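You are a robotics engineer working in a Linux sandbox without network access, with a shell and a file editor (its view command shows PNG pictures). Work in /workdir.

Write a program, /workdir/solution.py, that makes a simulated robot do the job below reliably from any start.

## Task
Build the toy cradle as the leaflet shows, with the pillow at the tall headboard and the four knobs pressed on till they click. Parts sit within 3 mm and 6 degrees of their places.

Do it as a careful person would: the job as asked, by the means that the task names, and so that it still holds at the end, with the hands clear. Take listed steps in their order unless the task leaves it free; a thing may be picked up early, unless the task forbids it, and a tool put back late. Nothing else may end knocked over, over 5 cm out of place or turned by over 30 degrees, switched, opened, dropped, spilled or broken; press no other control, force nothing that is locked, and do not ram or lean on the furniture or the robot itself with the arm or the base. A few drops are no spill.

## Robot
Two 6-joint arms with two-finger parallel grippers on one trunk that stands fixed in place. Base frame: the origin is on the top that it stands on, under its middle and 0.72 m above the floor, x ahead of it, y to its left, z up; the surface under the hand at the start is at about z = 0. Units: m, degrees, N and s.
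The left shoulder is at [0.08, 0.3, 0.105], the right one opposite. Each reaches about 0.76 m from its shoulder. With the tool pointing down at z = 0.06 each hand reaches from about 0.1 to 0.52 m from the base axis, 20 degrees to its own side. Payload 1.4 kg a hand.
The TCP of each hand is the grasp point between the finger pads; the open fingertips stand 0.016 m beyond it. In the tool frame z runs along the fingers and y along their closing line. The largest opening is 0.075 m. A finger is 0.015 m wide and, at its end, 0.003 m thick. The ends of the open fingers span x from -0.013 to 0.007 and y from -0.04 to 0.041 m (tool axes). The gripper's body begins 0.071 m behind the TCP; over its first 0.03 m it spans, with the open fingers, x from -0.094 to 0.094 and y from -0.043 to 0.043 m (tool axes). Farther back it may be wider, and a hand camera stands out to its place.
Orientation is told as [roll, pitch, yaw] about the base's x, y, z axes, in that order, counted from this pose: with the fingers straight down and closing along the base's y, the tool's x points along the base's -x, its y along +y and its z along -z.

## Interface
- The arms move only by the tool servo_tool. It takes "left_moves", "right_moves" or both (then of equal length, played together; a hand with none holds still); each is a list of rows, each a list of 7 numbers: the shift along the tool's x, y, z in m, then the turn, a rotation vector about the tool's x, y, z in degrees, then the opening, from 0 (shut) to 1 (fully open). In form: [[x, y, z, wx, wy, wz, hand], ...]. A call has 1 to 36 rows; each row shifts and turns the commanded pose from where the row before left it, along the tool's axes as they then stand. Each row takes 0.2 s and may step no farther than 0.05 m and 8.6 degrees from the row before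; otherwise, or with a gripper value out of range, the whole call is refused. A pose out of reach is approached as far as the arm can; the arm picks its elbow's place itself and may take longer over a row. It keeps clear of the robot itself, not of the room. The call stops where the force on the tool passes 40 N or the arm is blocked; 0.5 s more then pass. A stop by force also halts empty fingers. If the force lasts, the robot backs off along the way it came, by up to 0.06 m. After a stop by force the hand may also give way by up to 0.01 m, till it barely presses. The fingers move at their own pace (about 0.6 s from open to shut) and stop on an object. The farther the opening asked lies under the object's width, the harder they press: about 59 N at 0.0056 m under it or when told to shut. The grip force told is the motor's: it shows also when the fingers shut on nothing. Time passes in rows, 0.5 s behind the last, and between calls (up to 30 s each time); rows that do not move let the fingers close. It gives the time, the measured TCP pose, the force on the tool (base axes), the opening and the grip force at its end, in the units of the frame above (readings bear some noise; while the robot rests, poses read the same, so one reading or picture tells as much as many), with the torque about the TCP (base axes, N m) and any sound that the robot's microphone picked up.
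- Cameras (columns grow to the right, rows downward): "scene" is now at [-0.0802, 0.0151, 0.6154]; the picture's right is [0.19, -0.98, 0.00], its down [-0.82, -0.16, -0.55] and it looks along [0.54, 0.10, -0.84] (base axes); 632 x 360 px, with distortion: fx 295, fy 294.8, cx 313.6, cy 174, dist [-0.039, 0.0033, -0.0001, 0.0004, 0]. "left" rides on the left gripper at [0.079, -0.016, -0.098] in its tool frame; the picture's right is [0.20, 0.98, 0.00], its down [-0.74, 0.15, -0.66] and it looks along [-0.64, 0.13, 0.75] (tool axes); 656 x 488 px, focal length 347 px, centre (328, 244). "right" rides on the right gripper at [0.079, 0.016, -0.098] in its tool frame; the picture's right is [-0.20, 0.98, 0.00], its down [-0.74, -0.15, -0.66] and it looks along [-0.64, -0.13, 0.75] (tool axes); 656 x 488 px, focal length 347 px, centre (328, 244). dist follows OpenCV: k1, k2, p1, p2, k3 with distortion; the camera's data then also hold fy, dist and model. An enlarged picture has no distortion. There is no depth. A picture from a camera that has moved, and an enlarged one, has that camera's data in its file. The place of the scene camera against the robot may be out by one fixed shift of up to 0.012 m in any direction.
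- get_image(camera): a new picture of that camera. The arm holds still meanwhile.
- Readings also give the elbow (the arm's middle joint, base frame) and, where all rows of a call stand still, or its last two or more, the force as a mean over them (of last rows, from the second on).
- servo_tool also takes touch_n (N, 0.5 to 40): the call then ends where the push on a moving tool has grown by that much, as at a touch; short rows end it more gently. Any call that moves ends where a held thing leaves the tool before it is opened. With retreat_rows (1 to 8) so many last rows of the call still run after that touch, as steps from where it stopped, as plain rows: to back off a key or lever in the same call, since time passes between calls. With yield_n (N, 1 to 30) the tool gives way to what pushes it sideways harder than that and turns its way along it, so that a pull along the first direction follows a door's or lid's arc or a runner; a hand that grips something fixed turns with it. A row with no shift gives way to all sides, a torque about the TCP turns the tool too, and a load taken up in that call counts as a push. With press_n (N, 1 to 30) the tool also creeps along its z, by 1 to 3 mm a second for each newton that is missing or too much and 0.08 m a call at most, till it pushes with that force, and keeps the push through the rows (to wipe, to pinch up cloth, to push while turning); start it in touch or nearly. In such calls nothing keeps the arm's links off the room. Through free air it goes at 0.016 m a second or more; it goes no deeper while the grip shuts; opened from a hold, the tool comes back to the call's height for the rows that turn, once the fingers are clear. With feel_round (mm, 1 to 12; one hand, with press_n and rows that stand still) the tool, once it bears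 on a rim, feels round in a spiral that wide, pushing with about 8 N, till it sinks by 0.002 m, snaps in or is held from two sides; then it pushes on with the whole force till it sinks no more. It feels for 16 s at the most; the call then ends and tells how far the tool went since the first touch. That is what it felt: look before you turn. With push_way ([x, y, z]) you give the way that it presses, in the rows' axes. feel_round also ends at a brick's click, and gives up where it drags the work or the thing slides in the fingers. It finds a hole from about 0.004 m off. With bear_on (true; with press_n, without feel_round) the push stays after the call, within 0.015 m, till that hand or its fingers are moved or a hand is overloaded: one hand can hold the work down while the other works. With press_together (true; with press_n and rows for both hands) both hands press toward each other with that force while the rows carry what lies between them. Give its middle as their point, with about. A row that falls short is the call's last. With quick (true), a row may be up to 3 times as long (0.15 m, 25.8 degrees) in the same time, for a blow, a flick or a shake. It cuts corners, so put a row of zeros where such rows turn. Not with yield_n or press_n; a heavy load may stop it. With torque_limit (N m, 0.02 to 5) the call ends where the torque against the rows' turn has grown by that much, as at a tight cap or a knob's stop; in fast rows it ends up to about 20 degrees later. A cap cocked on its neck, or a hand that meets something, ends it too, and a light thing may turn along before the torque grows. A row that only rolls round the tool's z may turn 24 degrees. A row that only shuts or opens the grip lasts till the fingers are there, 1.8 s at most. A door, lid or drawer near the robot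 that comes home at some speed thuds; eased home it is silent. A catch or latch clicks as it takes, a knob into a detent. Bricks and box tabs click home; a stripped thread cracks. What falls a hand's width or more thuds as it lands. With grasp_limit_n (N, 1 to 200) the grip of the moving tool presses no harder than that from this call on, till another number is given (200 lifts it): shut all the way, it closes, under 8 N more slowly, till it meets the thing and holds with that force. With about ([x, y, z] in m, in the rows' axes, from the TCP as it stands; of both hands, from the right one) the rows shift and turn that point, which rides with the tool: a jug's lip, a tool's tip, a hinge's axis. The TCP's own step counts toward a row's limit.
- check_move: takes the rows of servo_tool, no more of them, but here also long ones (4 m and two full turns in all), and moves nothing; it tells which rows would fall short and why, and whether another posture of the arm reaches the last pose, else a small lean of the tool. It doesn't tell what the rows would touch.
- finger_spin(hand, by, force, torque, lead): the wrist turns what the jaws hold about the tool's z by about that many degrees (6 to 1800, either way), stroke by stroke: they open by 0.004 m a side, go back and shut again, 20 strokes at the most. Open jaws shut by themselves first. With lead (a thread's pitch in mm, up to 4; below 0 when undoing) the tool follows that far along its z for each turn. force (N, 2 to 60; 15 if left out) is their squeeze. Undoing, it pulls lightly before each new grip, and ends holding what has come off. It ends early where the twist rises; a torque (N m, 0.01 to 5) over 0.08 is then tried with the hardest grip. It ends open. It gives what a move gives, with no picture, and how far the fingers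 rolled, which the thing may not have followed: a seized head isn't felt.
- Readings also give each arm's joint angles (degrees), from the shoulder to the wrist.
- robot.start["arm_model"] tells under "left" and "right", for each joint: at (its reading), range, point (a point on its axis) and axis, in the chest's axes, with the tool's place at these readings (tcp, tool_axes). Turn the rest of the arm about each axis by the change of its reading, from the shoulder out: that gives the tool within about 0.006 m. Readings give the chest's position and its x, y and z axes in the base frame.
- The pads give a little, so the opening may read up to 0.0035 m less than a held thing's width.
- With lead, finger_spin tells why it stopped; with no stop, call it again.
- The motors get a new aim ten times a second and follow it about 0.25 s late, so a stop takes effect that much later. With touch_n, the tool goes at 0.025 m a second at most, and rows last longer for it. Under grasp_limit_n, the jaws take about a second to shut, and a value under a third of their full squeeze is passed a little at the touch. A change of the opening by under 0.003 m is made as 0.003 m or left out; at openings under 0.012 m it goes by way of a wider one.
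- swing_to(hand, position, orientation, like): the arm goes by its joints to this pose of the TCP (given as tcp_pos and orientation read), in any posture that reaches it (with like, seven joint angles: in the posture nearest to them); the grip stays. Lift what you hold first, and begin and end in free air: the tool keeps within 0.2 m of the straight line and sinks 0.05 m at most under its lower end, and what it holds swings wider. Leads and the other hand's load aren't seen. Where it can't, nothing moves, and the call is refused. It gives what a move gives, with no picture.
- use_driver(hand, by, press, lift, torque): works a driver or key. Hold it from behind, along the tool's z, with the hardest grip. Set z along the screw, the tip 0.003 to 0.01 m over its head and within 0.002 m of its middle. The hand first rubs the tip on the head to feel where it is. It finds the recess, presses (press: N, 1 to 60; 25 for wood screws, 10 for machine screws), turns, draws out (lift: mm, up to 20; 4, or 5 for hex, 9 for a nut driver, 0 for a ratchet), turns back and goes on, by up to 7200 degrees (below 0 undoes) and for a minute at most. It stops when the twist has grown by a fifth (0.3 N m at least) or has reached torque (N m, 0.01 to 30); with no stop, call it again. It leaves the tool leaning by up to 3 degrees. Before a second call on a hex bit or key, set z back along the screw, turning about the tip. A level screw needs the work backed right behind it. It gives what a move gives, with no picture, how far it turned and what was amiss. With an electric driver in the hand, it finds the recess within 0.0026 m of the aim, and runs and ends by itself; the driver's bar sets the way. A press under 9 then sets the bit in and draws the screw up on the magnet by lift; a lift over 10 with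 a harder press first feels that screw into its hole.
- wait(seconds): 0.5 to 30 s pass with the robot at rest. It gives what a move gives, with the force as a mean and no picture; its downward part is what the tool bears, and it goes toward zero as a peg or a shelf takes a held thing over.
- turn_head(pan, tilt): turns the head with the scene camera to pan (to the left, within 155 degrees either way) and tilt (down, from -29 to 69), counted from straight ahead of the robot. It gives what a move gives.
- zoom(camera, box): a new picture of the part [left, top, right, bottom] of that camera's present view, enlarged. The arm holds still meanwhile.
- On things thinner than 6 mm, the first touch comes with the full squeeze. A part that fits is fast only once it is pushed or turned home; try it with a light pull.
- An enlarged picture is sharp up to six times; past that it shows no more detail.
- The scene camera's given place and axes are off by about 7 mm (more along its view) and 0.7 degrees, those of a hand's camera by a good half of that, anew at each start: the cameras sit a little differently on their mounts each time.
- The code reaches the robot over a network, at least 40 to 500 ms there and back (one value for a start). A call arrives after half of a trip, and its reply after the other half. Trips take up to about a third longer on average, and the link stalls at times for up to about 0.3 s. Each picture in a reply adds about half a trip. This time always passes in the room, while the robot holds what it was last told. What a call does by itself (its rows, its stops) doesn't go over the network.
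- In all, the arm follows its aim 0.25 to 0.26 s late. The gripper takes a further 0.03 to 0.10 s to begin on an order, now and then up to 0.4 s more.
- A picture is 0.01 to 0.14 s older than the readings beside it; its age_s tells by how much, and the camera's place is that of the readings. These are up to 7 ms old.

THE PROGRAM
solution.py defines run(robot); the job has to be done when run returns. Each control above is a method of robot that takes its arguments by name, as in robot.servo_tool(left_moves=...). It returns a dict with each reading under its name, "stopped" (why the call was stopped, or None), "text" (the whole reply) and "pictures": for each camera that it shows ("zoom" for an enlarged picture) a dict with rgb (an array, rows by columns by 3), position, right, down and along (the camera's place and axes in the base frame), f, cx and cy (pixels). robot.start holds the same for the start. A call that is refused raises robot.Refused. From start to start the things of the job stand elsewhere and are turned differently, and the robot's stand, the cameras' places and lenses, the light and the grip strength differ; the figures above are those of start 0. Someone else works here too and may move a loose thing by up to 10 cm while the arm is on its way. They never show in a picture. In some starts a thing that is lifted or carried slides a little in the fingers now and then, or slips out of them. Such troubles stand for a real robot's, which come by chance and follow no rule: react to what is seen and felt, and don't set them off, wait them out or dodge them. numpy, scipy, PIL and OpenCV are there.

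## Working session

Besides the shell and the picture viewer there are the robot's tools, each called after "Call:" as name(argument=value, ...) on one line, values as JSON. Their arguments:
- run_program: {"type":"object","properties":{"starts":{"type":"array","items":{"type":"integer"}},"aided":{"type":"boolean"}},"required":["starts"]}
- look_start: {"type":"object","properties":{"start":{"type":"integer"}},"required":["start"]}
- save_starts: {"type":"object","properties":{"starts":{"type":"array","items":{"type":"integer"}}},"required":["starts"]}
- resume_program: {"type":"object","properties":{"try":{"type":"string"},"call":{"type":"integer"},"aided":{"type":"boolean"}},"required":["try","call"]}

Start 0 reads:
clock: 0.0
left_tcp_pos: [0.3977, 0.2939, 0.1144]
left_orientation: [-0.7, 0.6, 0.3]
left_wrist_force: [-0.2, -0.4, -0.1]
left_wrist_torque: [0.01, 0.02, 0.03]
left_width: 0.0749
left_grip_force: 0.1
left_joint angles: [0.6, 25.1, 0.0, 76.3, 79.1, 89.3, 0.9]
left_elbow: [0.192, 0.299, 0.3439]
right_tcp_pos: [0.3976, -0.2943, 0.1216]
right_orientation: [0.7, 1.4, -0.2]
right_wrist_force: [0.4, 0.0, 0.1]
right_wrist_torque: [0.04, 0.0, -0.01]
right_width: 0.0749
right_grip_force: 0.0
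right_joint angles: [0.5, 26.0, 0.0, 73.6, 81.8, 89.3, 0.7]
right_elbow: [0.1959, -0.299, 0.3419]
chest position: [0.0001, -0.0001, 0.1053]
chest axes: [[1.0, 0.0, 0.0], [0.0, 1.0, 0.0], [0.0, 0.0, 1.0]]
head pan, tilt: [10.7, 56.8]
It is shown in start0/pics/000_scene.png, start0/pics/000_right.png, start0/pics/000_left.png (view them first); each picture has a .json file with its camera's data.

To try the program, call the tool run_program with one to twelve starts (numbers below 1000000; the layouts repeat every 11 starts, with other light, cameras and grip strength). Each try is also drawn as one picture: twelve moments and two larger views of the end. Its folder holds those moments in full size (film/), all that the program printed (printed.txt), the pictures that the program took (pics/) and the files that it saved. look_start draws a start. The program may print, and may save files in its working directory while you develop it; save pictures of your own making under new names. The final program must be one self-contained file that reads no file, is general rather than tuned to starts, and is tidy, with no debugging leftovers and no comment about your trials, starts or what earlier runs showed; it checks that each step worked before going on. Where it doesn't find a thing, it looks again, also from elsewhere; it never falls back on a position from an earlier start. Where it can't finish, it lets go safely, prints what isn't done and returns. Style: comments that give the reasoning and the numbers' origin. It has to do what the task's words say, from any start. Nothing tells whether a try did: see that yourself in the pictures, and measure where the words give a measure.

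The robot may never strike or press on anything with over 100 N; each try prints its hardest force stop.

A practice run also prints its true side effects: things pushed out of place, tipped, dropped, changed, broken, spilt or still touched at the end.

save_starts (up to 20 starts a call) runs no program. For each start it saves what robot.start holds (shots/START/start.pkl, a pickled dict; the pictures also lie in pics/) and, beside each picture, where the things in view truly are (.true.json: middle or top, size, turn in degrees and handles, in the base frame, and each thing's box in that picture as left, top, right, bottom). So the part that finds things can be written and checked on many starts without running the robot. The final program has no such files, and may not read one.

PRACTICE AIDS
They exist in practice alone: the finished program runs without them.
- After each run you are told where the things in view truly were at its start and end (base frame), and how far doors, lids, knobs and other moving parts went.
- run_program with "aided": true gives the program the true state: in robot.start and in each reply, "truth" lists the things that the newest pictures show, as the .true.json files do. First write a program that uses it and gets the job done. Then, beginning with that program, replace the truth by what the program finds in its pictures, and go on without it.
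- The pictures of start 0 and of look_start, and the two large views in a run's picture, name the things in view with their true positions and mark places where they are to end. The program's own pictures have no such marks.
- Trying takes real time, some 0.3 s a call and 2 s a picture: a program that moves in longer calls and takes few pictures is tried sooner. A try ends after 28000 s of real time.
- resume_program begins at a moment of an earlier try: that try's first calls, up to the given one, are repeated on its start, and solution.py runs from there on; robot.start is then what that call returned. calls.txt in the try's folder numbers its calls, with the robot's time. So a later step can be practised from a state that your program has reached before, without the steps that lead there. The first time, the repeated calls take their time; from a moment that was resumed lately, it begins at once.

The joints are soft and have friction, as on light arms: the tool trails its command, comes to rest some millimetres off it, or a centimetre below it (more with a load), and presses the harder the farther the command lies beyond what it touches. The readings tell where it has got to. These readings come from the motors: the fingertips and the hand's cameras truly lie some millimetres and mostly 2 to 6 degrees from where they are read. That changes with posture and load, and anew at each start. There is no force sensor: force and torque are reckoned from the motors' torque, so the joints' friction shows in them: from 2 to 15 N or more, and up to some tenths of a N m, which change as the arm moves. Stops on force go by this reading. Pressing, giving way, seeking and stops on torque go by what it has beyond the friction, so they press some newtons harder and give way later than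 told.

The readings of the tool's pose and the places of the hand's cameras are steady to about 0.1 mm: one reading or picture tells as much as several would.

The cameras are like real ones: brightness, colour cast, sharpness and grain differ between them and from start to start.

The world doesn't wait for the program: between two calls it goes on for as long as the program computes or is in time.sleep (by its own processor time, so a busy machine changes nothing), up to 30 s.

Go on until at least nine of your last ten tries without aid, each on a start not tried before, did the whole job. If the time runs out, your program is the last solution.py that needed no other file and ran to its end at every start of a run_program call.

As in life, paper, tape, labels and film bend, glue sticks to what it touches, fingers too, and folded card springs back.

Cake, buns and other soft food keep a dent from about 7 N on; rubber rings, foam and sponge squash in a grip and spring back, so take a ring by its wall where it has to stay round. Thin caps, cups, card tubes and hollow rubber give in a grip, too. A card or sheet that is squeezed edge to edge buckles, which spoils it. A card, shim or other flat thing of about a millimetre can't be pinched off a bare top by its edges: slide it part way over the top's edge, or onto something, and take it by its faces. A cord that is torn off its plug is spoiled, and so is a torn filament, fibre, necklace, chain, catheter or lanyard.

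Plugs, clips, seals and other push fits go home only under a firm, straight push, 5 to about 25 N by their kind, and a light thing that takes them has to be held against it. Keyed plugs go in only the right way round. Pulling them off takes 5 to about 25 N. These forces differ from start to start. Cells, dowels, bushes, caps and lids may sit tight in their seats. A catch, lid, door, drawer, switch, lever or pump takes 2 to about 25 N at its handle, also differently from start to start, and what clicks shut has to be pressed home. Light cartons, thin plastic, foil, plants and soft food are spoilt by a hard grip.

```bash
cd /workdir; ls -laR . | head -50; cat start0/pics/*.json; nproc; python3 -V; pip list 2>/dev/null
```

```text
.:
total 16
drwxr-xr-x  4 agent agent 4096 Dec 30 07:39 .
drwxr-xr-x 22 root  root  4096 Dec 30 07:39 ..
drwxr-xr-x  2 agent agent 4096 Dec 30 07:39 pics
drwxr-xr-x  3 agent agent 4096 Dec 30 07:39 start0

./pics:
total 8
drwxr-xr-x 2 agent agent 4096 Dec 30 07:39 .
drwxr-xr-x 4 agent agent 4096 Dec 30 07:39 ..

./start0:
total 12
drwxr-xr-x 3 agent agent 4096 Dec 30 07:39 .
drwxr-xr-x 4 agent agent 4096 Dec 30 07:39 ..
drwxr-xr-x 2 agent agent 4096 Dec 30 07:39 pics

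./start0/pics:
total 1228
drwxr-xr-x 2 agent agent   4096 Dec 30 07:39 .
drwxr-xr-x 3 agent agent   4096 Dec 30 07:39 ..
-rw-r--r-- 1 agent agent    199 Jan  1  1970 000_left.json
-rw-r--r-- 1 agent agent 469705 Jan  1  1970 000_left.png
-rw-r--r-- 1 agent agent    198 Jan  1  1970 000_right.json
-rw-r--r-- 1 agent agent 371795 Jan  1  1970 000_right.png
-rw-r--r-- 1 agent agent    275 Jan  1  1970 000_scene.json
-rw-r--r-- 1 agent agent 392437 Jan  1  1970 000_scene.png
{"position": [0.3198, 0.2779, 0.2131], "right": [-0.2082, 0.9781, -0.0102], "down": [0.7438, 0.1651, 0.6478], "along": [0.6351, 0.1273, -0.7618], "f": 347.0, "cx": 328.0, "cy": 244.0, "age_s": 0.032}{"position": [0.3215, -0.2784, 0.2209], "right": [0.2056, 0.9786, 0.0059], "down": [0.7531, -0.162, 0.6377], "along": [0.625, -0.1267, -0.7703], "f": 347.0, "cx": 328.0, "cy": 244.0, "age_s": 0.043}{"position": [-0.0802, 0.0151, 0.6154], "right": [0.1862, -0.9825, 0.0], "down": [-0.8225, -0.1559, -0.547], "along": [0.5374, 0.1019, -0.8371], "f": 295.0, "cx": 313.6, "cy": 174.0, "fy": 294.8, "dist": [-0.039, 0.0033, -0.0001, 0.0004, 0], "model": "radial", "age_s": 0.02}2
Python 3.13.15
```

View /workdir/start0/pics/000_scene.png

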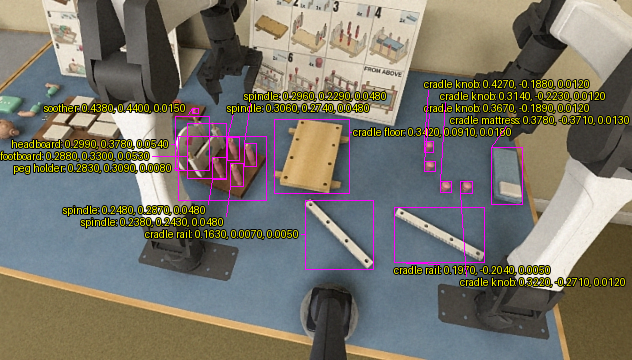

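View /workdir/start0/pics/000_right.png

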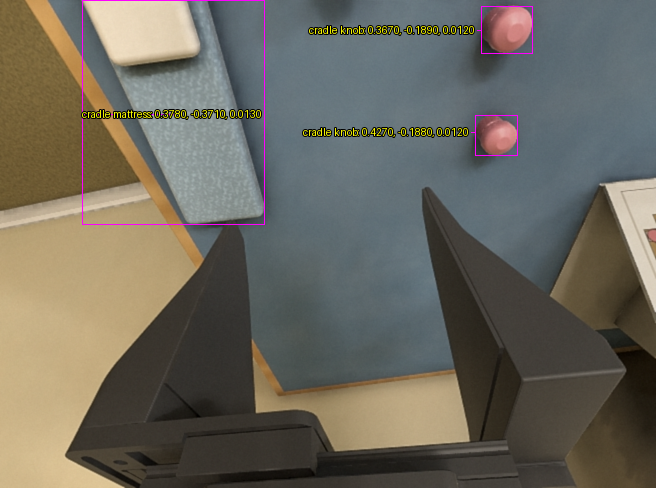

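View /workdir/start0/pics/000_left.png

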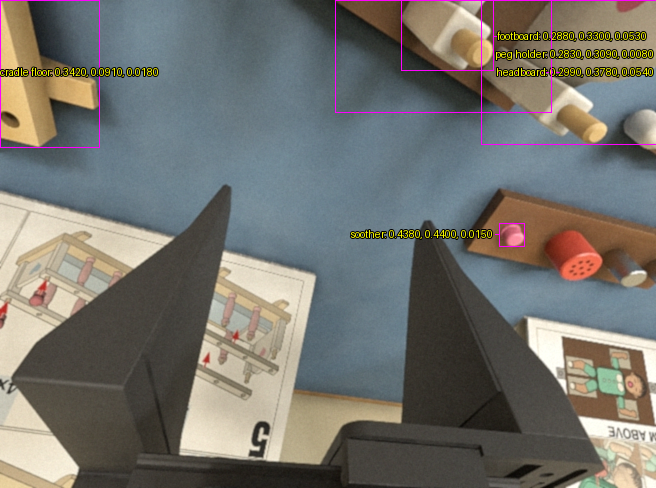

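Call:
save_starts(starts=[0,1,2,3,4,5,6,7,8,9,10])

```text
shots/0: start.pkl, pics/000_scene.true.json, pics/000_right.true.json, pics/000_left.true.json
shots/1: start.pkl, pics/000_scene.true.json, pics/000_right.true.json, pics/000_left.true.json
shots/2: start.pkl, pics/000_scene.true.json, pics/000_right.true.json, pics/000_left.true.json
shots/3: start.pkl, pics/000_scene.true.json, pics/000_right.true.json, pics/000_left.true.json
shots/4: start.pkl, pics/000_scene.true.json, pics/000_right.true.json, pics/000_left.true.json
shots/5: start.pkl, pics/000_scene.true.json, pics/000_right.true.json, pics/000_left.true.json
shots/6: start.pkl, pics/000_scene.true.json, pics/000_right.true.json, pics/000_left.true.json
shots/7: start.pkl, pics/000_scene.true.json, pics/000_right.true.json, pics/000_left.true.json
shots/8: start.pkl, pics/000_scene.true.json, pics/000_right.true.json, pics/000_left.true.json
shots/9: start.pkl, pics/000_scene.true.json, pics/000_right.true.json, pics/000_left.true.json
shots/10: start.pkl, pics/000_scene.true.json, pics/000_right.true.json, pics/000_left.true.json
```

```bash
cd /workdir; python3 -c "
import numpy, scipy, cv2, PIL; print(numpy.__version__, scipy.__version__, cv2.__version__, PIL.__version__)
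import matplotlib"; free -g; ls -R shots | head -30
```

```text
2.3.5 1.16.1 4.12.0 12.3.0
               total        used        free      shared  buff/cache   available
Mem:               3           0           3           0           0           3
Swap:              0           0           0
shots:
0
1
10
2
3
4
5
6
7
8
9

shots/0:
pics
start.pkl

shots/0/pics:
000_left.json
000_left.png
000_left.true.json
000_right.json
000_right.png
000_right.true.json
000_scene.json
000_scene.png
000_scene.true.json

shots/1:
picsTraceback (most recent call last):
  File "<string>", line 3, in <module>
    import matplotlib
ModuleNotFoundError: No module named 'matplotlib'
```

```bash
cd /workdir; cat shots/0/pics/000_scene.true.json; echo; python3 -c "
import pickle
s=pickle.load(open('shots/0/start.pkl','rb'))
for k,v in s.items():
    if k=='pictures':
        for c,p in v.items(): print(c,{a:(b.shape if a=='rgb' else b) for a,b in p.items()})
    else: print(k,':',v)
"
```

```text
{"time_s": 0.0, "things": [{"name": "cradle floor", "centre": [0.342, 0.091, 0.018], "size": [0.192, 0.156, 0.036], "yaw": -1.0, "tilt": 0, "foot_top_z": [0.0, 0.036], "box": [274, 119, 349, 193]}, {"name": "headboard", "centre": [0.299, 0.378, 0.054], "size": [0.014, 0.104, 0.097], "yaw": -103.0, "tilt": 0, "foot_top_z": [0.005, 0.102], "box": [175, 116, 209, 170]}, {"name": "footboard", "centre": [0.288, 0.33, 0.053], "size": [0.014, 0.104, 0.096], "yaw": -103.0, "tilt": 0, "foot_top_z": [0.005, 0.101], "box": [187, 123, 226, 178]}, {"name": "spindle", "centre": [0.248, 0.287, 0.048], "size": [0.014, 0.014, 0.085], "yaw": -103.0, "tilt": 0, "foot_top_z": [0.005, 0.09], "box": [212, 157, 226, 179]}, {"name": "spindle", "centre": [0.306, 0.274, 0.048], "size": [0.014, 0.014, 0.085], "yaw": -103.0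, "tilt": 0, "foot_top_z": [0.005, 0.09], "box": [227, 137, 239, 160]}, {"name": "spindle", "centre": [0.238, 0.243, 0.048], "size": [0.014, 0.014, 0.085], "yaw": -103.0, "tilt": 0, "foot_top_z": [0.005, 0.09], "box": [230, 163, 243, 186]}, {"name": "spindle", "centre": [0.296, 0.229, 0.048], "size": [0.014, 0.014, 0.085], "yaw": -103.0, "tilt": 0, "foot_top_z": [0.005, 0.09], "box": [244, 143, 256, 166]}, {"name": "cradle mattress", "centre": [0.378, -0.371, 0.013], "size": [0.148, 0.058, 0.026], "yaw": -5.0, "tilt": 0, "foot_top_z": [0.0, 0.026], "box": [491, 147, 522, 204]}, {"name": "cradle rail", "centre": [0.163, 0.007, 0.005], "size": [0.19, 0.016, 0.01], "yaw": 52.0, "tilt": 0, "foot_top_z": [0.0, 0.01], "box": [305, 200, 373, 269]}, {"name": "cradle rail", "centre": [0.197, -0.204, 0.005], "size": [0.19, 0.016, 0.01], "yaw": 67.0, "tilt": 0, "foot_top_z": [0.0, 0.01], "box": [394, 207, 484, 262]}, {"name": "cradle knob", "centre": [0.367, -0.189, 0.012], "size": [0.02, 0.02, 0.024], "yaw": 168.0, "tilt": 0, "foot_top_z": [0.0, 0.024], "box": [424, 161, 435, 171]}, {"name": "cradle knob", "centre": [0.314, -0.223, 0.012], "size": [0.02, 0.02, 0.024], "yaw": -59.0, "tilt": 0, "foot_top_z": [0.0, 0.024], "box": [440, 181, 451, 192]}, {"name": "cradle knob", "centre": [0.427, -0.188, 0.012], "size": [0.02, 0.02, 0.024], "yaw": 143.0, "tilt": 0, "foot_top_z": [0.0, 0.024], "box": [424, 141, 433, 152]}, {"name": "cradle knob", "centre": [0.322, -0.271, 0.012], "size": [0.02, 0.02, 0.024], "yaw": -168.0, "tilt": 0, "foot_top_z": [0.0, 0.024], "box": [460, 181, 472, 193]}, {"name": "peg holder", "centre": [0.283, 0.309, 0.008], "size": [0.186, 0.12, 0.016], "yaw": -103.0, "tilt": 0, "foot_top_z": [0.0, 0.016], "box": [178, 136, 266, 200]}, {"name": "soother", "centre":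 [0.438, 0.44, 0.015], "size": [0.014, 0.014, 0.016], "yaw": -90.0, "tilt": 0, "foot_top_z": [0.007, 0.023], "box": [192, 108, 198, 113]}]}
stopped : None
text : clock: 0.0
left_tcp_pos: [0.3977, 0.2939, 0.1144]
left_orientation: [-0.7, 0.6, 0.3]
left_wrist_force: [-0.2, -0.4, -0.1]
left_wrist_torque: [0.01, 0.02, 0.03]
left_width: 0.0749
left_grip_force: 0.1
left_joint angles: [0.6, 25.1, 0.0, 76.3, 79.1, 89.3, 0.9]
left_elbow: [0.192, 0.299, 0.3439]
right_tcp_pos: [0.3976, -0.2943, 0.1216]
right_orientation: [0.7, 1.4, -0.2]
right_wrist_force: [0.4, 0.0, 0.1]
right_wrist_torque: [0.04, 0.0, -0.01]
right_width: 0.0749
right_grip_force: 0.0
right_joint angles: [0.5, 26.0, 0.0, 73.6, 81.8, 89.3, 0.7]
right_elbow: [0.1959, -0.299, 0.3419]
chest position: [0.0001, -0.0001, 0.1053]
chest axes: [[1.0, 0.0, 0.0], [0.0, 1.0, 0.0], [0.0, 0.0, 1.0]]
head pan, tilt: [10.7, 56.8]
clock : 0.0
left_tcp_pos : [0.3977, 0.2939, 0.1144]
left_orientation : [-0.7, 0.6, 0.3]
left_wrist_force : [-0.2, -0.4, -0.1]
left_wrist_torque : [0.01, 0.02, 0.03]
left_width : 0.0749
left_grip_force : 0.1
left_joint angles : [0.6, 25.1, 0.0, 76.3, 79.1, 89.3, 0.9]
left_elbow : [0.192, 0.299, 0.3439]
right_tcp_pos : [0.3976, -0.2943, 0.1216]
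right_orientation : [0.7, 1.4, -0.2]
right_wrist_force : [0.4, 0.0, 0.1]
right_wrist_torque : [0.04, 0.0, -0.01]
right_width : 0.0749
right_grip_force : 0.0
right_joint angles : [0.5, 26.0, 0.0, 73.6, 81.8, 89.3, 0.7]
right_elbow : [0.1959, -0.299, 0.3419]
chest position : [0.0001, -0.0001, 0.1053]
chest axes : [[1.0, 0.0, 0.0], [0.0, 1.0, 0.0], [0.0, 0.0, 1.0]]
head pan, tilt : [10.7, 56.8]
scene {'position': array([-0.0802,  0.0151,  0.6154]), 'right': array([ 0.1862, -0.9825,  0.    ]), 'down': array([-0.8225, -0.1559, -0.547 ]), 'along': array([ 0.5374,  0.1019, -0.8371]), 'f': 295.0, 'cx': 313.6, 'cy': 174.0, 'fy': 294.8, 'dist': array([-0.039 ,  0.0033, -0.0001,  0.0004,  0.    ]), 'model': 'radial', 'age_s': 0.02, 'rgb': (360, 632, 3)}
right {'position': array([ 0.3215, -0.2784,  0.2209]), 'right': array([0.2056, 0.9786, 0.0059]), 'down': array([ 0.7531, -0.162 ,  0.6377]), 'along': array([ 0.625 , -0.1267, -0.7703]), 'f': 347.0, 'cx': 328.0, 'cy': 244.0, 'age_s': 0.043, 'rgb': (488, 656, 3)}
left {'position': array([0.3198, 0.2779, 0.2131]), 'right': array([-0.2082,  0.9781, -0.0102]), 'down': array([0.7438, 0.1651, 0.6478]), 'along': array([ 0.6351,  0.1273, -0.7618]), 'f': 347.0, 'cx': 328.0, 'cy': 244.0, 'age_s': 0.032, 'rgb': (488, 656, 3)}
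arm_model : {'left': {'at': [0.58, 25.1, 0.0, 76.34, 79.13, 89.33, 0.86], 'range': [[-148.0, 173.0], [-88.0, 118.0], [0.0, 0.0], [2.0, 175.0], [-88.0, 88.0], [2.0, 178.0], [-118.0, 118.0]], 'point': [[0.06, 0.3, -0.0409], [0.08, 0.2998, 0.0], [0.08, 0.2998, 0.0], [0.192, 0.2986, 0.2391], [0.444, 0.2961, 0.2493], [0.4828, 0.2957, 0.1749], [0.4429, 0.2957, 0.14]], 'axis': [[0.0, 0.0, -1.0], [0.0102, 0.9999, 0.0], [0.0, 0.0, 0.0], [0.0102, 0.9999, 0.0], [0.0102, 0.9999, 0.0], [0.9999, -0.0102, -0.01], [0.0101, 0.0115, 0.9999]], 'slides': [False, False, False, False, False, False, False], 'tcp': [0.3976, 0.294, 0.0095], 'tool_axes': [[-0.9999, -0.0048, 0.0102], [-0.0049, 0.9999, -0.0115], [-0.0101, -0.0115, -0.9999]]}, 'right': {'at': [0.51, 25.97, 0.0, 73.55, 81.82, 89.31, 0.69], 'range': [[-148.0, 173.0], [-88.0, 118.0], [0.0, 0.0], [2.0, 175.0], [-88.0, 88.0], [2.0, 178.0], [-118.0, 118.0]], 'point': [[0.06, -0.3, -0.0409], [0.08, -0.2998, 0.0], [0.08, -0.2998, 0.0], [0.1956, -0.2988, 0.2374], [0.4472, -0.2965, 0.256], [0.4849, -0.2962, 0.1811], [0.4446, -0.2961, 0.1467]], 'axis': [[0.0, 0.0, 1.0], [-0.0089, 1.0, 0.0], [0.0, 0.0, 0.0], [-0.0089, 1.0, 0.0], [-0.0089, 1.0, 0.0], [-0.9997, -0.0089, 0.0236], [-0.0237, 0.0119, -0.9997]], 'slides': [False, False, False, False, False, False, False], 'tcp': [0.3975, -0.2944, 0.0168], 'tool_axes': [[-0.9997, 0.0032, 0.0237], [0.0035, 0.9999, 0.0118], [-0.0237, 0.0119, -0.9997]]}}
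```

```bash
cd /workdir; mkdir -p tmp; python3 -c "
import cv2,numpy as np
ims=[cv2.imread(f'shots/{i}/pics/000_scene.png') for i in range(11)]
print([i.shape for i in ims])
ims.append(ims[0]*0)
for k in range(2):
    a=ims[k*6:k*6+6]
    cv2.imwrite(f'tmp/m{k}.png',np.vstack([np.hstack(a[j*2:j*2+2]) for j in range(3)]))
"
```

```text
[(360, 632, 3), (360, 632, 3), (360, 632, 3), (360, 632, 3), (360, 632, 3), (360, 632, 3), (360, 632, 3), (360, 632, 3), (360, 632, 3), (360, 632, 3), (360, 632, 3)]
```

View /workdir/tmp/m0.png

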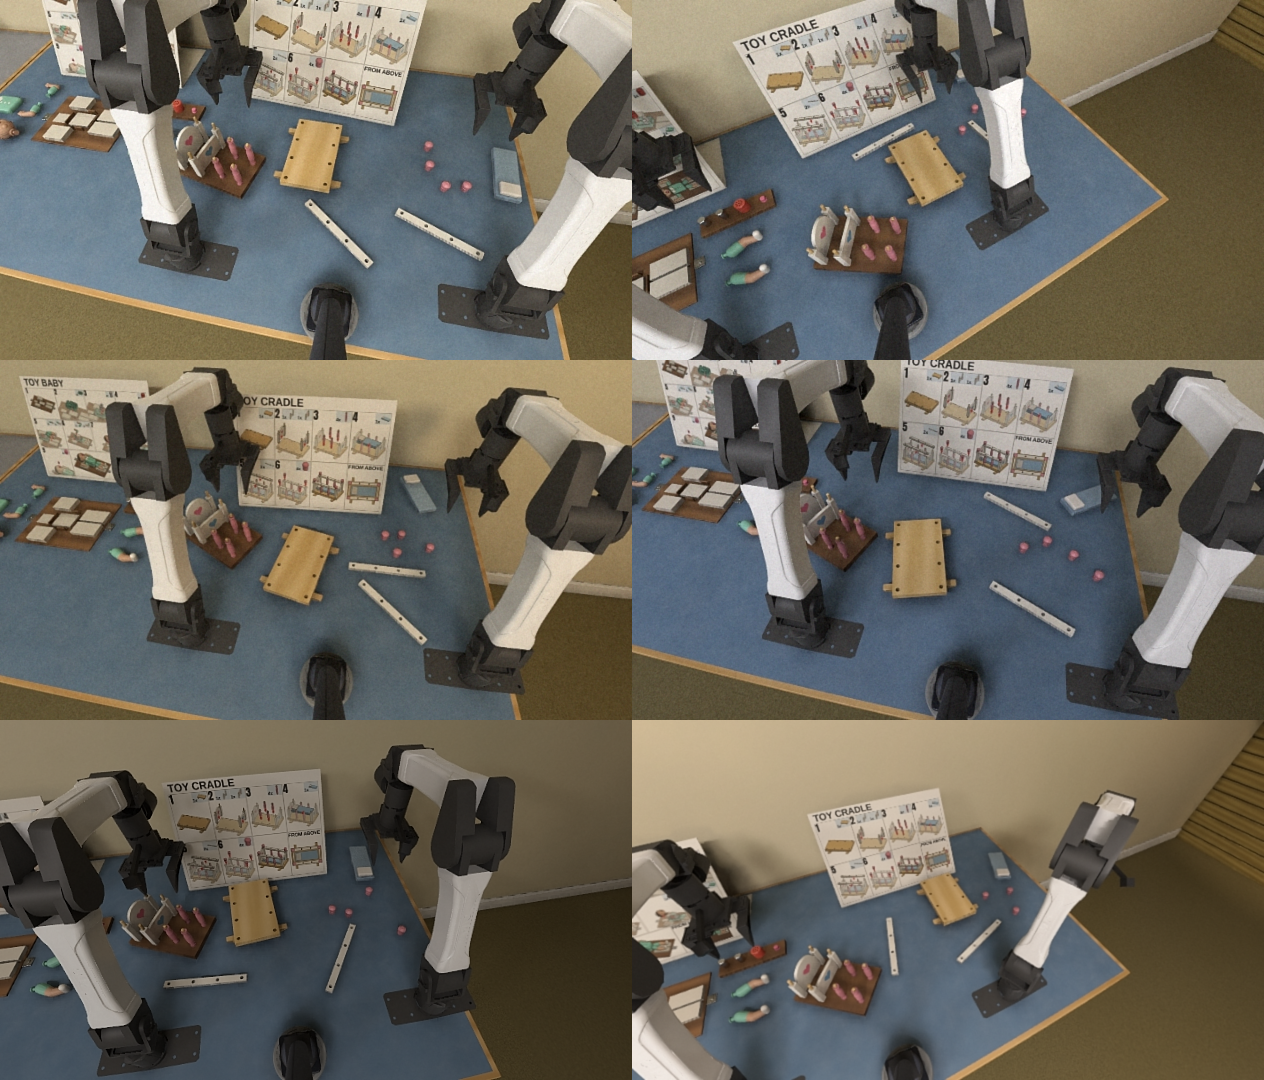

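View /workdir/tmp/m1.png

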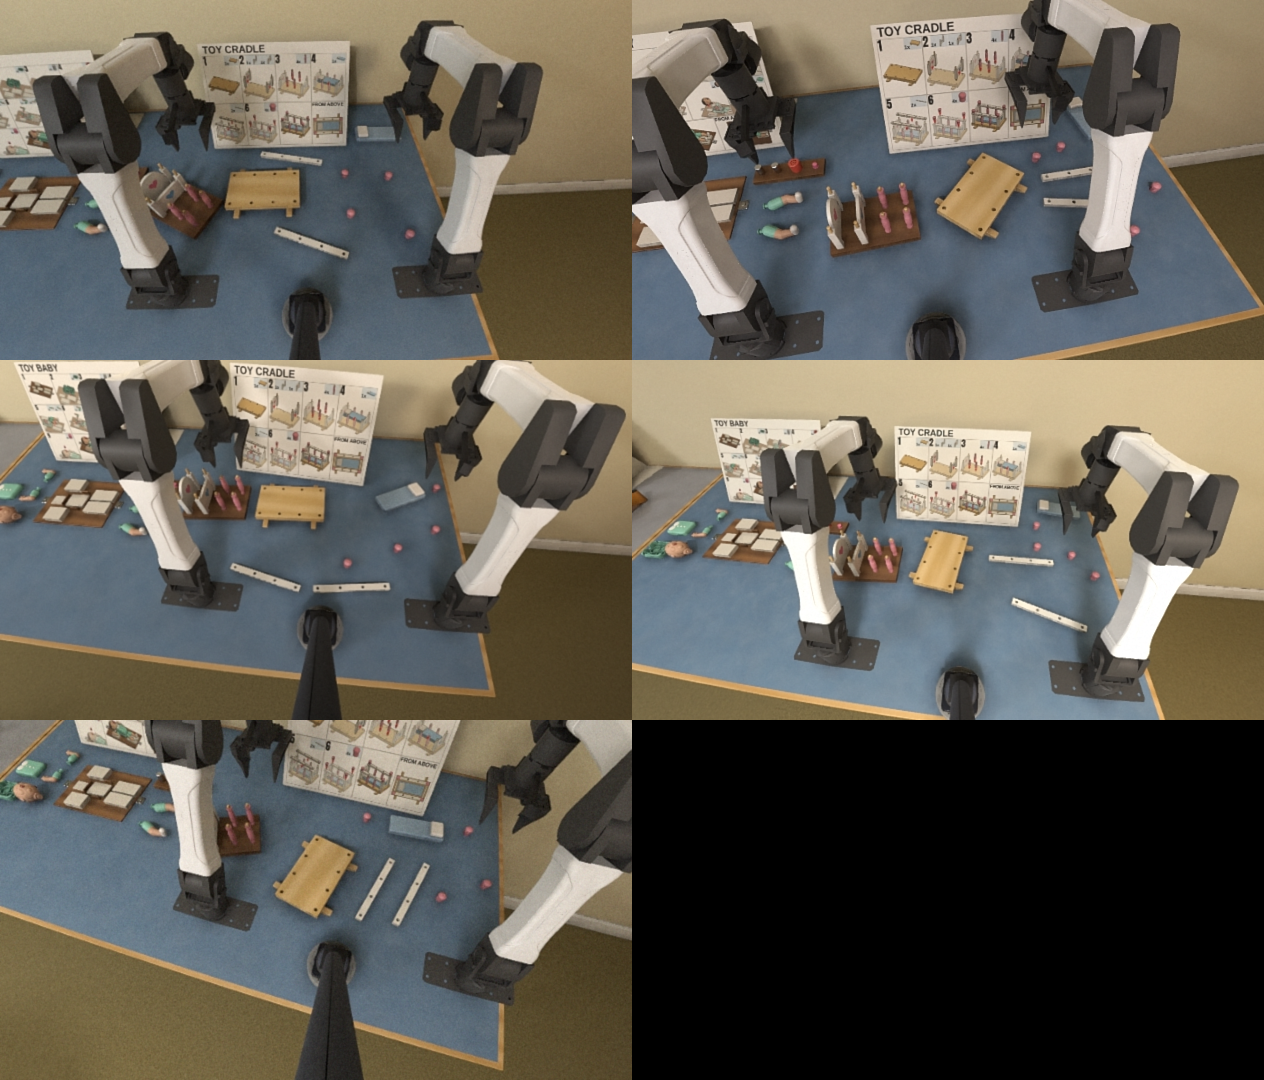

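```bash
cd /workdir; python3 -c "
import json
for i in range(11):
    T={}
    for c in ['scene','left','right']:
        for t in json.load(open(f'shots/{i}/pics/000_{c}.true.json'))['things']:
            T[(t['name'],tuple(t['centre']))]=t
    print('---',i, json.load(open(f'shots/{i}/pics/000_scene.json')))
    for k,t in sorted(T.items()):
        print('  ',t['name'],t['centre'],t['size'],t['yaw'],t['tilt'], {k:v for k,v in t.items() if k not in ('name','centre','size','yaw','tilt','box','foot_top_z')} or '')
"
cat > solution.py <<'E'
import numpy as np, cv2
def run(robot):
    r=robot.turn_head(pan=0,tilt=45)
    print(r['text']); print(r.keys(), r['pictures'].keys())
    r=robot.get_image(camera='scene')
    print(r['text'])
    for b in ([215,20,415,150],[215,20,315,90],[300,20,400,90],[215,80,315,150],[300,80,400,150],[130,150,260,250],[230,150,340,240],[350,150,520,300]):
        r=robot.zoom(camera='scene',box=b)
        p=r['pictures']['zoom']
        print(r['text'],{a:(b.shape if a=='rgb' else b) for a,b in p.items()})
E
```

```text
--- 0 {'position': [-0.0802, 0.0151, 0.6154], 'right': [0.1862, -0.9825, 0.0], 'down': [-0.8225, -0.1559, -0.547], 'along': [0.5374, 0.1019, -0.8371], 'f': 295.0, 'cx': 313.6, 'cy': 174.0, 'fy': 294.8, 'dist': [-0.039, 0.0033, -0.0001, 0.0004, 0], 'model': 'radial', 'age_s': 0.02}
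   cradle floor [0.342, 0.091, 0.018] [0.192, 0.156, 0.036] -1.0 0 
   cradle knob [0.314, -0.223, 0.012] [0.02, 0.02, 0.024] -59.0 0 
   cradle knob [0.322, -0.271, 0.012] [0.02, 0.02, 0.024] -168.0 0 
   cradle knob [0.367, -0.189, 0.012] [0.02, 0.02, 0.024] 168.0 0 
   cradle knob [0.427, -0.188, 0.012] [0.02, 0.02, 0.024] 143.0 0 
   cradle mattress [0.378, -0.371, 0.013] [0.148, 0.058, 0.026] -5.0 0 
   cradle rail [0.163, 0.007, 0.005] [0.19, 0.016, 0.01] 52.0 0 
   cradle rail [0.197, -0.204, 0.005] [0.19, 0.016, 0.01] 67.0 0 
   footboard [0.288, 0.33, 0.053] [0.014, 0.104, 0.096] -103.0 0 
   headboard [0.299, 0.378, 0.054] [0.014, 0.104, 0.097] -103.0 0 
   peg holder [0.283, 0.309, 0.008] [0.186, 0.12, 0.016] -103.0 0 
   soother [0.438, 0.44, 0.015] [0.014, 0.014, 0.016] -90.0 0 
   spindle [0.238, 0.243, 0.048] [0.014, 0.014, 0.085] -103.0 0 
   spindle [0.248, 0.287, 0.048] [0.014, 0.014, 0.085] -103.0 0 
   spindle [0.296, 0.229, 0.048] [0.014, 0.014, 0.085] -103.0 0 
   spindle [0.306, 0.274, 0.048] [0.014, 0.014, 0.085] -103.0 0 
--- 1 {'position': [-0.0912, -0.04, 0.6139], 'right': [-0.5028, -0.8644, 0.0], 'down': [-0.7329, 0.4263, -0.5301], 'along': [0.4583, -0.2665, -0.8479], 'f': 278.3, 'cx': 313.6, 'cy': 174.0, 'fy': 278.0, 'dist': [-0.039, 0.0033, -0.0001, 0.0004, 0], 'model': 'radial', 'age_s': 0.036}
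   cradle floor [0.273, -0.191, 0.018] [0.192, 0.156, 0.036] 0.0 0 
   cradle knob [0.306, -0.533, 0.012] [0.02, 0.02, 0.024] 37.0 0 
   cradle knob [0.337, -0.343, 0.012] [0.02, 0.02, 0.024] -24.0 0 
   cradle knob [0.391, -0.42, 0.012] [0.02, 0.02, 0.024] 62.0 0 
   cradle mattress [0.59, -0.474, 0.013] [0.148, 0.058, 0.026] -7.0 0 
   cradle rail [0.262, -0.396, 0.005] [0.19, 0.016, 0.01] 9.0 0 
   cradle rail [0.415, -0.138, 0.005] [0.19, 0.016, 0.01] 97.0 0 
   footboard [0.179, 0.036, 0.053] [0.014, 0.104, 0.096] -122.0 0 
   headboard [0.206, 0.078, 0.054] [0.014, 0.104, 0.097] -122.0 0 
   spindle [0.102, -0.029, 0.048] [0.014, 0.014, 0.085] -122.0 0 
   spindle [0.127, 0.01, 0.048] [0.014, 0.014, 0.085] -122.0 0 
   spindle [0.152, -0.061, 0.048] [0.014, 0.014, 0.085] -122.0 0 
   spindle [0.177, -0.023, 0.048] [0.014, 0.014, 0.085] -122.0 0 
   steel weight [0.388, 0.28, 0.025] [0.016, 0.016, 0.026] -90.0 0 
   steel weight [0.388, 0.32, 0.025] [0.016, 0.016, 0.026] -90.0 0 
   voice drum [0.388, 0.235, 0.025] [0.026, 0.026, 0.026] -90.0 0 
--- 2 {'position': [-0.0763, 0.011, 0.6189], 'right': [0.1301, -0.9915, 0.0], 'down': [-0.807, -0.1059, -0.5809], 'along': [0.576, 0.0756, -0.814], 'f': 277.3, 'cx': 313.6, 'cy': 174.0, 'fy': 277.1, 'dist': [-0.039, 0.0033, -0.0001, 0.0004, 0], 'model': 'radial', 'age_s': 0.08}
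   cradle floor [0.254, 0.09, 0.018] [0.192, 0.156, 0.036] 168.0 0 
   cradle knob [0.325, -0.151, 0.012] [0.02, 0.02, 0.024] -126.0 0 
   cradle knob [0.352, -0.238, 0.012] [0.02, 0.02, 0.024] 15.0 0 
   cradle knob [0.377, -0.121, 0.012] [0.02, 0.02, 0.024] 40.0 0 
   cradle knob [0.385, -0.165, 0.012] [0.02, 0.02, 0.024] -118.0 0 
   cradle mattress [0.555, -0.224, 0.013] [0.148, 0.058, 0.026] -161.0 0 
   cradle rail [0.168, -0.132, 0.005] [0.19, 0.016, 0.01] -132.0 0 
   cradle rail [0.273, -0.125, 0.005] [0.19, 0.016, 0.01] -90.0 0 
   footboard [0.327, 0.337, 0.053] [0.014, 0.104, 0.096] -117.0 0 
   headboard [0.35, 0.382, 0.054] [0.014, 0.104, 0.097] -117.0 0 
   peg holder [0.318, 0.318, 0.008] [0.186, 0.12, 0.016] -117.0 0 
   soother [0.388, 0.49, 0.015] [0.014, 0.014, 0.016] -90.0 0 
   spindle [0.257, 0.265, 0.048] [0.014, 0.014, 0.085] -117.0 0 
   spindle [0.278, 0.306, 0.048] [0.014, 0.014, 0.085] -117.0 0 
   spindle [0.311, 0.238, 0.048] [0.014, 0.014, 0.085] -117.0 0 
   spindle [0.332, 0.279, 0.048] [0.014, 0.014, 0.085] -117.0 0 
--- 3 {'position': [-0.0771, 0.0158, 0.6188], 'right': [0.1866, -0.9824, 0.0], 'down': [-0.7995, -0.1518, -0.5812], 'along': [0.571, 0.1084, -0.8138], 'f': 303.9, 'cx': 313.6, 'cy': 174.0, 'fy': 303.6, 'dist': [-0.039, 0.0033, -0.0001, 0.0004, 0], 'model': 'radial', 'age_s': 0.022}
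   cradle floor [0.26, 0.126, 0.018] [0.192, 0.156, 0.036] -165.0 0 
   cradle knob [0.292, -0.276, 0.012] [0.02, 0.02, 0.024] 29.0 0 
   cradle knob [0.336, -0.224, 0.012] [0.02, 0.02, 0.024] -38.0 0 
   cradle knob [0.337, -0.108, 0.012] [0.02, 0.02, 0.024] 158.0 0 
   cradle knob [0.365, -0.164, 0.012] [0.02, 0.02, 0.024] -60.0 0 
   cradle mattress [0.528, -0.276, 0.013] [0.148, 0.058, 0.026] -57.0 0 
   cradle rail [0.191, -0.129, 0.005] [0.19, 0.016, 0.01] -114.0 0 
   cradle rail [0.453, -0.087, 0.005] [0.19, 0.016, 0.01] -116.0 0 
   footboard [0.297, 0.371, 0.053] [0.014, 0.104, 0.096] -111.0 0 
   headboard [0.315, 0.417, 0.054] [0.014, 0.104, 0.097] -111.0 0 
   peg holder [0.29, 0.351, 0.008] [0.186, 0.12, 0.016] -111.0 0 
   soother [0.438, 0.49, 0.015] [0.014, 0.014, 0.016] -90.0 0 
   spindle [0.235, 0.292, 0.048] [0.014, 0.014, 0.085] -111.0 0 
   spindle [0.251, 0.335, 0.048] [0.014, 0.014, 0.085] -111.0 0 
   spindle [0.291, 0.27, 0.048] [0.014, 0.014, 0.085] -111.0 0 
   spindle [0.307, 0.313, 0.048] [0.014, 0.014, 0.085] -111.0 0 
--- 4 {'position': [-0.073, -0.0147, 0.6235], 'right': [-0.167, -0.986, 0.0], 'down': [-0.7706, 0.1305, -0.6238], 'along': [0.615, -0.1042, -0.7816], 'f': 265.8, 'cx': 313.6, 'cy': 174.0, 'fy': 265.5, 'dist': [-0.039, 0.0033, -0.0001, 0.0004, 0], 'model': 'radial', 'age_s': 0.045}
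   cradle floor [0.361, 0.079, 0.018] [0.192, 0.156, 0.036] 6.0 0 
   cradle knob [0.242, -0.3, 0.012] [0.02, 0.02, 0.024] 84.0 0 
   cradle knob [0.319, -0.177, 0.012] [0.02, 0.02, 0.024] 21.0 0 
   cradle knob [0.338, -0.135, 0.012] [0.02, 0.02, 0.024] -52.0 0 
   cradle knob [0.386, -0.255, 0.012] [0.02, 0.02, 0.024] 111.0 0 
   cradle mattress [0.507, -0.267, 0.013] [0.148, 0.058, 0.026] -6.0 0 
   cradle rail [0.188, 0.197, 0.005] [0.19, 0.016, 0.01] 86.0 0 
   cradle rail [0.2, -0.13, 0.005] [0.19, 0.016, 0.01] -31.0 0 
   footboard [0.348, 0.311, 0.053] [0.014, 0.104, 0.096] -111.0 0 
   headboard [0.365, 0.357, 0.054] [0.014, 0.104, 0.097] -111.0 0 
   peg holder [0.34, 0.291, 0.008] [0.186, 0.12, 0.016] -111.0 0 
   soother [0.388, 0.49, 0.015] [0.014, 0.014, 0.016] -90.0 0 
   spindle [0.285, 0.232, 0.048] [0.014, 0.014, 0.085] -111.0 0 
   spindle [0.302, 0.275, 0.048] [0.014, 0.014, 0.085] -111.0 0 
   spindle [0.341, 0.21, 0.048] [0.014, 0.014, 0.085] -111.0 0 
   spindle [0.358, 0.253, 0.048] [0.014, 0.014, 0.085] -111.0 0 
--- 5 {'position': [-0.0771, -0.0401, 0.6286], 'right': [-0.4355, -0.9002, 0.0], 'down': [-0.6708, 0.3246, -0.6668], 'along': [0.6002, -0.2904, -0.7452], 'f': 244.6, 'cx': 313.6, 'cy': 174.0, 'fy': 244.4, 'dist': [-0.039, 0.0033, -0.0001, 0.0004, 0], 'model': 'radial', 'age_s': 0.026}
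   cradle floor [0.397, -0.28, 0.018] [0.192, 0.156, 0.036] 0.0 0 
   cradle knob [0.26, -0.464, 0.012] [0.02, 0.02, 0.024] -87.0 0 
   cradle knob [0.341, -0.498, 0.012] [0.02, 0.02, 0.024] 76.0 0 
   cradle knob [0.359, -0.409, 0.012] [0.02, 0.02, 0.024] 109.0 0 
   cradle mattress [0.472, -0.543, 0.013] [0.148, 0.058, 0.026] -21.0 0 
   cradle rail [0.218, -0.304, 0.005] [0.19, 0.016, 0.01] -70.0 0 
   cradle rail [0.316, -0.064, 0.005] [0.19, 0.016, 0.01] 168.0 0 
   footboard [0.27, 0.112, 0.053] [0.014, 0.104, 0.096] -126.0 0 
   headboard [0.299, 0.153, 0.054] [0.014, 0.104, 0.097] -126.0 0 
   left doll leg [0.346, 0.305, 0.016] [0.088, 0.035, 0.031] -90.0 0 
   spindle [0.19, 0.052, 0.048] [0.014, 0.014, 0.085] -126.0 0 
   spindle [0.216, 0.089, 0.048] [0.014, 0.014, 0.085] -126.0 0 
   spindle [0.238, 0.017, 0.048] [0.014, 0.014, 0.085] -126.0 0 
   spindle [0.265, 0.054, 0.048] [0.014, 0.014, 0.085] -126.0 0 
   steel weight [0.438, 0.33, 0.025] [0.016, 0.016, 0.026] -90.0 0 
   voice drum [0.438, 0.285, 0.025] [0.026, 0.026, 0.026] -90.0 0 
--- 6 {'position': [-0.0758, -0.004, 0.6188], 'right': [-0.0467, -0.9989, 0.0], 'down': [-0.8131, 0.038, -0.5809], 'along': [0.5803, -0.0272, -0.8139], 'f': 253.7, 'cx': 313.6, 'cy': 174.0, 'fy': 253.5, 'dist': [-0.039, 0.0033, -0.0001, 0.0004, 0], 'model': 'radial', 'age_s': 0.112}
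   cradle floor [0.308, 0.108, 0.018] [0.192, 0.156, 0.036] -90.0 0 
   cradle knob [0.169, -0.261, 0.012] [0.02, 0.02, 0.024] -28.0 0 
   cradle knob [0.234, -0.12, 0.012] [0.02, 0.02, 0.024] -142.0 0 
   cradle knob [0.35, -0.246, 0.012] [0.02, 0.02, 0.024] -61.0 0 
   cradle knob [0.363, -0.12, 0.012] [0.02, 0.02, 0.024] 3.0 0 
   cradle mattress [0.522, -0.249, 0.013] [0.148, 0.058, 0.026] -92.0 0 
   cradle rail [0.161, -0.013, 0.005] [0.19, 0.016, 0.01] -113.0 0 
   cradle rail [0.432, 0.037, 0.005] [0.19, 0.016, 0.01] 78.0 0 
   footboard [0.287, 0.349, 0.053] [0.014, 0.104, 0.096] -118.0 0 
   headboard [0.311, 0.393, 0.054] [0.014, 0.104, 0.097] -118.0 0 
   peg holder [0.278, 0.33, 0.008] [0.186, 0.12, 0.016] -118.0 0 
   soother [0.388, 0.49, 0.015] [0.014, 0.014, 0.016] -90.0 0 
   spindle [0.216, 0.278, 0.048] [0.014, 0.014, 0.085] -118.0 0 
   spindle [0.237, 0.319, 0.048] [0.014, 0.014, 0.085] -118.0 0 
   spindle [0.269, 0.25, 0.048] [0.014, 0.014, 0.085] -118.0 0 
   spindle [0.291, 0.291, 0.048] [0.014, 0.014, 0.085] -118.0 0 
--- 7 {'position': [-0.076, -0.0123, 0.6194], 'right': [-0.1456, -0.9893, 0.0], 'down': [-0.8011, 0.1179, -0.5868], 'along': [0.5806, -0.0854, -0.8097], 'f': 314.1, 'cx': 313.6, 'cy': 174.0, 'fy': 313.8, 'dist': [-0.039, 0.0033, -0.0001, 0.0004, 0], 'model': 'radial', 'age_s': 0.09}
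   cradle floor [0.287, -0.144, 0.018] [0.192, 0.156, 0.036] 137.0 0 
   cradle knob [0.149, -0.445, 0.012] [0.02, 0.02, 0.024] -116.0 0 
   cradle knob [0.245, -0.554, 0.012] [0.02, 0.02, 0.024] 78.0 0 
   cradle knob [0.378, -0.304, 0.012] [0.02, 0.02, 0.024] 34.0 0 
   cradle knob [0.4, -0.378, 0.012] [0.02, 0.02, 0.024] 128.0 0 
   cradle mattress [0.495, -0.482, 0.013] [0.148, 0.058, 0.026] -172.0 0 
   cradle rail [0.233, -0.375, 0.005] [0.19, 0.016, 0.01] -102.0 0 
   cradle rail [0.319, -0.396, 0.005] [0.19, 0.016, 0.01] -89.0 0 
   footboard [0.261, 0.122, 0.053] [0.014, 0.104, 0.096] -87.0 0 
   headboard [0.258, 0.171, 0.054] [0.014, 0.104, 0.097] -87.0 0 
   spindle [0.234, 0.07, 0.048] [0.014, 0.014, 0.085] -87.0 0 
   spindle [0.237, 0.024, 0.048] [0.014, 0.014, 0.085] -87.0 0 
   spindle [0.294, 0.073, 0.048] [0.014, 0.014, 0.085] -87.0 0 
   spindle [0.297, 0.027, 0.048] [0.014, 0.014, 0.085] -87.0 0 
   steel weight [0.438, 0.33, 0.025] [0.016, 0.016, 0.026] -90.0 0 
   voice drum [0.438, 0.285, 0.025] [0.026, 0.026, 0.026] -90.0 0 
--- 8 {'position': [-0.0851, 0.0079, 0.6098], 'right': [0.1048, -0.9945, 0.0], 'down': [-0.8695, -0.0916, -0.4854], 'along': [0.4828, 0.0509, -0.8743], 'f': 244.0, 'cx': 313.6, 'cy': 174.0, 'fy': 243.8, 'dist': [-0.039, 0.0033, -0.0001, 0.0004, 0], 'model': 'radial', 'age_s': 0.033}
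   cradle floor [0.34, 0.11, 0.018] [0.192, 0.156, 0.036] 92.0 0 
   cradle knob [0.171, -0.059, 0.012] [0.02, 0.02, 0.024] 35.0 0 
   cradle knob [0.227, -0.192, 0.012] [0.02, 0.02, 0.024] 55.0 0 
   cradle knob [0.295, -0.304, 0.012] [0.02, 0.02, 0.024] 11.0 0 
   cradle knob [0.449, -0.331, 0.012] [0.02, 0.02, 0.024] 127.0 0 
   cradle mattress [0.407, -0.217, 0.013] [0.148, 0.058, 0.026] 118.0 0 
   cradle rail [0.109, -0.07, 0.005] [0.19, 0.016, 0.01] -83.0 0 
   cradle rail [0.116, 0.15, 0.005] [0.19, 0.016, 0.01] 76.0 0 
   footboard [0.339, 0.359, 0.053] [0.014, 0.104, 0.096] -86.0 0 
   headboard [0.335, 0.409, 0.054] [0.014, 0.104, 0.097] -86.0 0 
   peg holder [0.34, 0.338, 0.008] [0.186, 0.12, 0.016] -86.0 0 
   soother [0.388, 0.49, 0.015] [0.014, 0.014, 0.016] -90.0 0 
   spindle [0.312, 0.307, 0.048] [0.014, 0.014, 0.085] -86.0 0 
   spindle [0.315, 0.261, 0.048] [0.014, 0.014, 0.085] -86.0 0 
   spindle [0.372, 0.311, 0.048] [0.014, 0.014, 0.085] -86.0 0 
   spindle [0.375, 0.265, 0.048] [0.014, 0.014, 0.085] -86.0 0 
--- 9 {'position': [-0.0708, 0.0112, 0.6256], 'right': [0.1248, -0.9922, 0.0], 'down': [-0.7606, -0.0957, -0.6422], 'along': [0.6371, 0.0802, -0.7666], 'f': 245.9, 'cx': 313.6, 'cy': 174.0, 'fy': 245.7, 'dist': [-0.039, 0.0033, -0.0001, 0.0004, 0], 'model': 'radial', 'age_s': 0.046}
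   cradle floor [0.334, 0.077, 0.018] [0.192, 0.156, 0.036] 171.0 0 
   cradle knob [0.331, -0.364, 0.012] [0.02, 0.02, 0.024] 137.0 0 
   cradle knob [0.399, -0.312, 0.012] [0.02, 0.02, 0.024] 42.0 0 
   cradle knob [0.422, -0.211, 0.012] [0.02, 0.02, 0.024] -32.0 0 
   cradle knob [0.513, -0.22, 0.012] [0.02, 0.02, 0.024] 172.0 0 
   cradle mattress [0.602, -0.307, 0.013] [0.148, 0.058, 0.026] -98.0 0 
   cradle rail [0.203, -0.214, 0.005] [0.19, 0.016, 0.01] 72.0 0 
   cradle rail [0.368, -0.158, 0.005] [0.19, 0.016, 0.01] -90.0 0 
   footboard [0.308, 0.318, 0.053] [0.014, 0.104, 0.096] -86.0 0 
   headboard [0.305, 0.368, 0.054] [0.014, 0.104, 0.097] -86.0 0 
   peg holder [0.309, 0.297, 0.008] [0.186, 0.12, 0.016] -86.0 0 
   soother [0.438, 0.44, 0.015] [0.014, 0.014, 0.016] -90.0 0 
   spindle [0.281, 0.266, 0.048] [0.014, 0.014, 0.085] -86.0 0 
   spindle [0.285, 0.22, 0.048] [0.014, 0.014, 0.085] -86.0 0 
   spindle [0.341, 0.27, 0.048] [0.014, 0.014, 0.085] -86.0 0 
   spindle [0.344, 0.224, 0.048] [0.014, 0.014, 0.085] -86.0 0 
--- 10 {'position': [-0.0957, 0.0176, 0.6028], 'right': [0.2642, -0.9645, 0.0], 'down': [-0.8854, -0.2425, -0.3966], 'along': [0.3825, 0.1048, -0.918], 'f': 267.7, 'cx': 313.6, 'cy': 174.0, 'fy': 267.5, 'dist': [-0.039, 0.0033, -0.0001, 0.0004, 0], 'model': 'radial', 'age_s': 0.1}
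   cradle floor [0.201, 0.088, 0.018] [0.192, 0.156, 0.036] -14.0 0 
   cradle knob [0.234, -0.219, 0.012] [0.02, 0.02, 0.024] 11.0 0 
   cradle knob [0.302, -0.326, 0.012] [0.02, 0.02, 0.024] -142.0 0 
   cradle knob [0.421, 0.003, 0.012] [0.02, 0.02, 0.024] -118.0 0 
   cradle knob [0.458, -0.276, 0.012] [0.02, 0.02, 0.024] -149.0 0 
   cradle mattress [0.426, -0.136, 0.013] [0.148, 0.058, 0.026] 94.0 0 
   cradle rail [0.216, -0.061, 0.005] [0.19, 0.016, 0.01] -16.0 0 
   cradle rail [0.228, -0.149, 0.005] [0.19, 0.016, 0.01] -16.0 0 
   footboard [0.246, 0.376, 0.053] [0.014, 0.104, 0.096] -68.0 0 
   parts holder [0.388, 0.555, 0.006] [0.17, 0.05, 0.012] -90.0 0 
   peg holder [0.254, 0.356, 0.008] [0.186, 0.12, 0.016] -68.0 0 
   soother [0.388, 0.49, 0.015] [0.014, 0.014, 0.016] -90.0 0 
   spindle [0.237, 0.318, 0.048] [0.014, 0.014, 0.085] -68.0 0 
   spindle [0.255, 0.275, 0.048] [0.014, 0.014, 0.085] -68.0 0 
   spindle [0.293, 0.341, 0.048] [0.014, 0.014, 0.085] -68.0 0 
   spindle [0.31, 0.298, 0.048] [0.014, 0.014, 0.085] -68.0 0 
```

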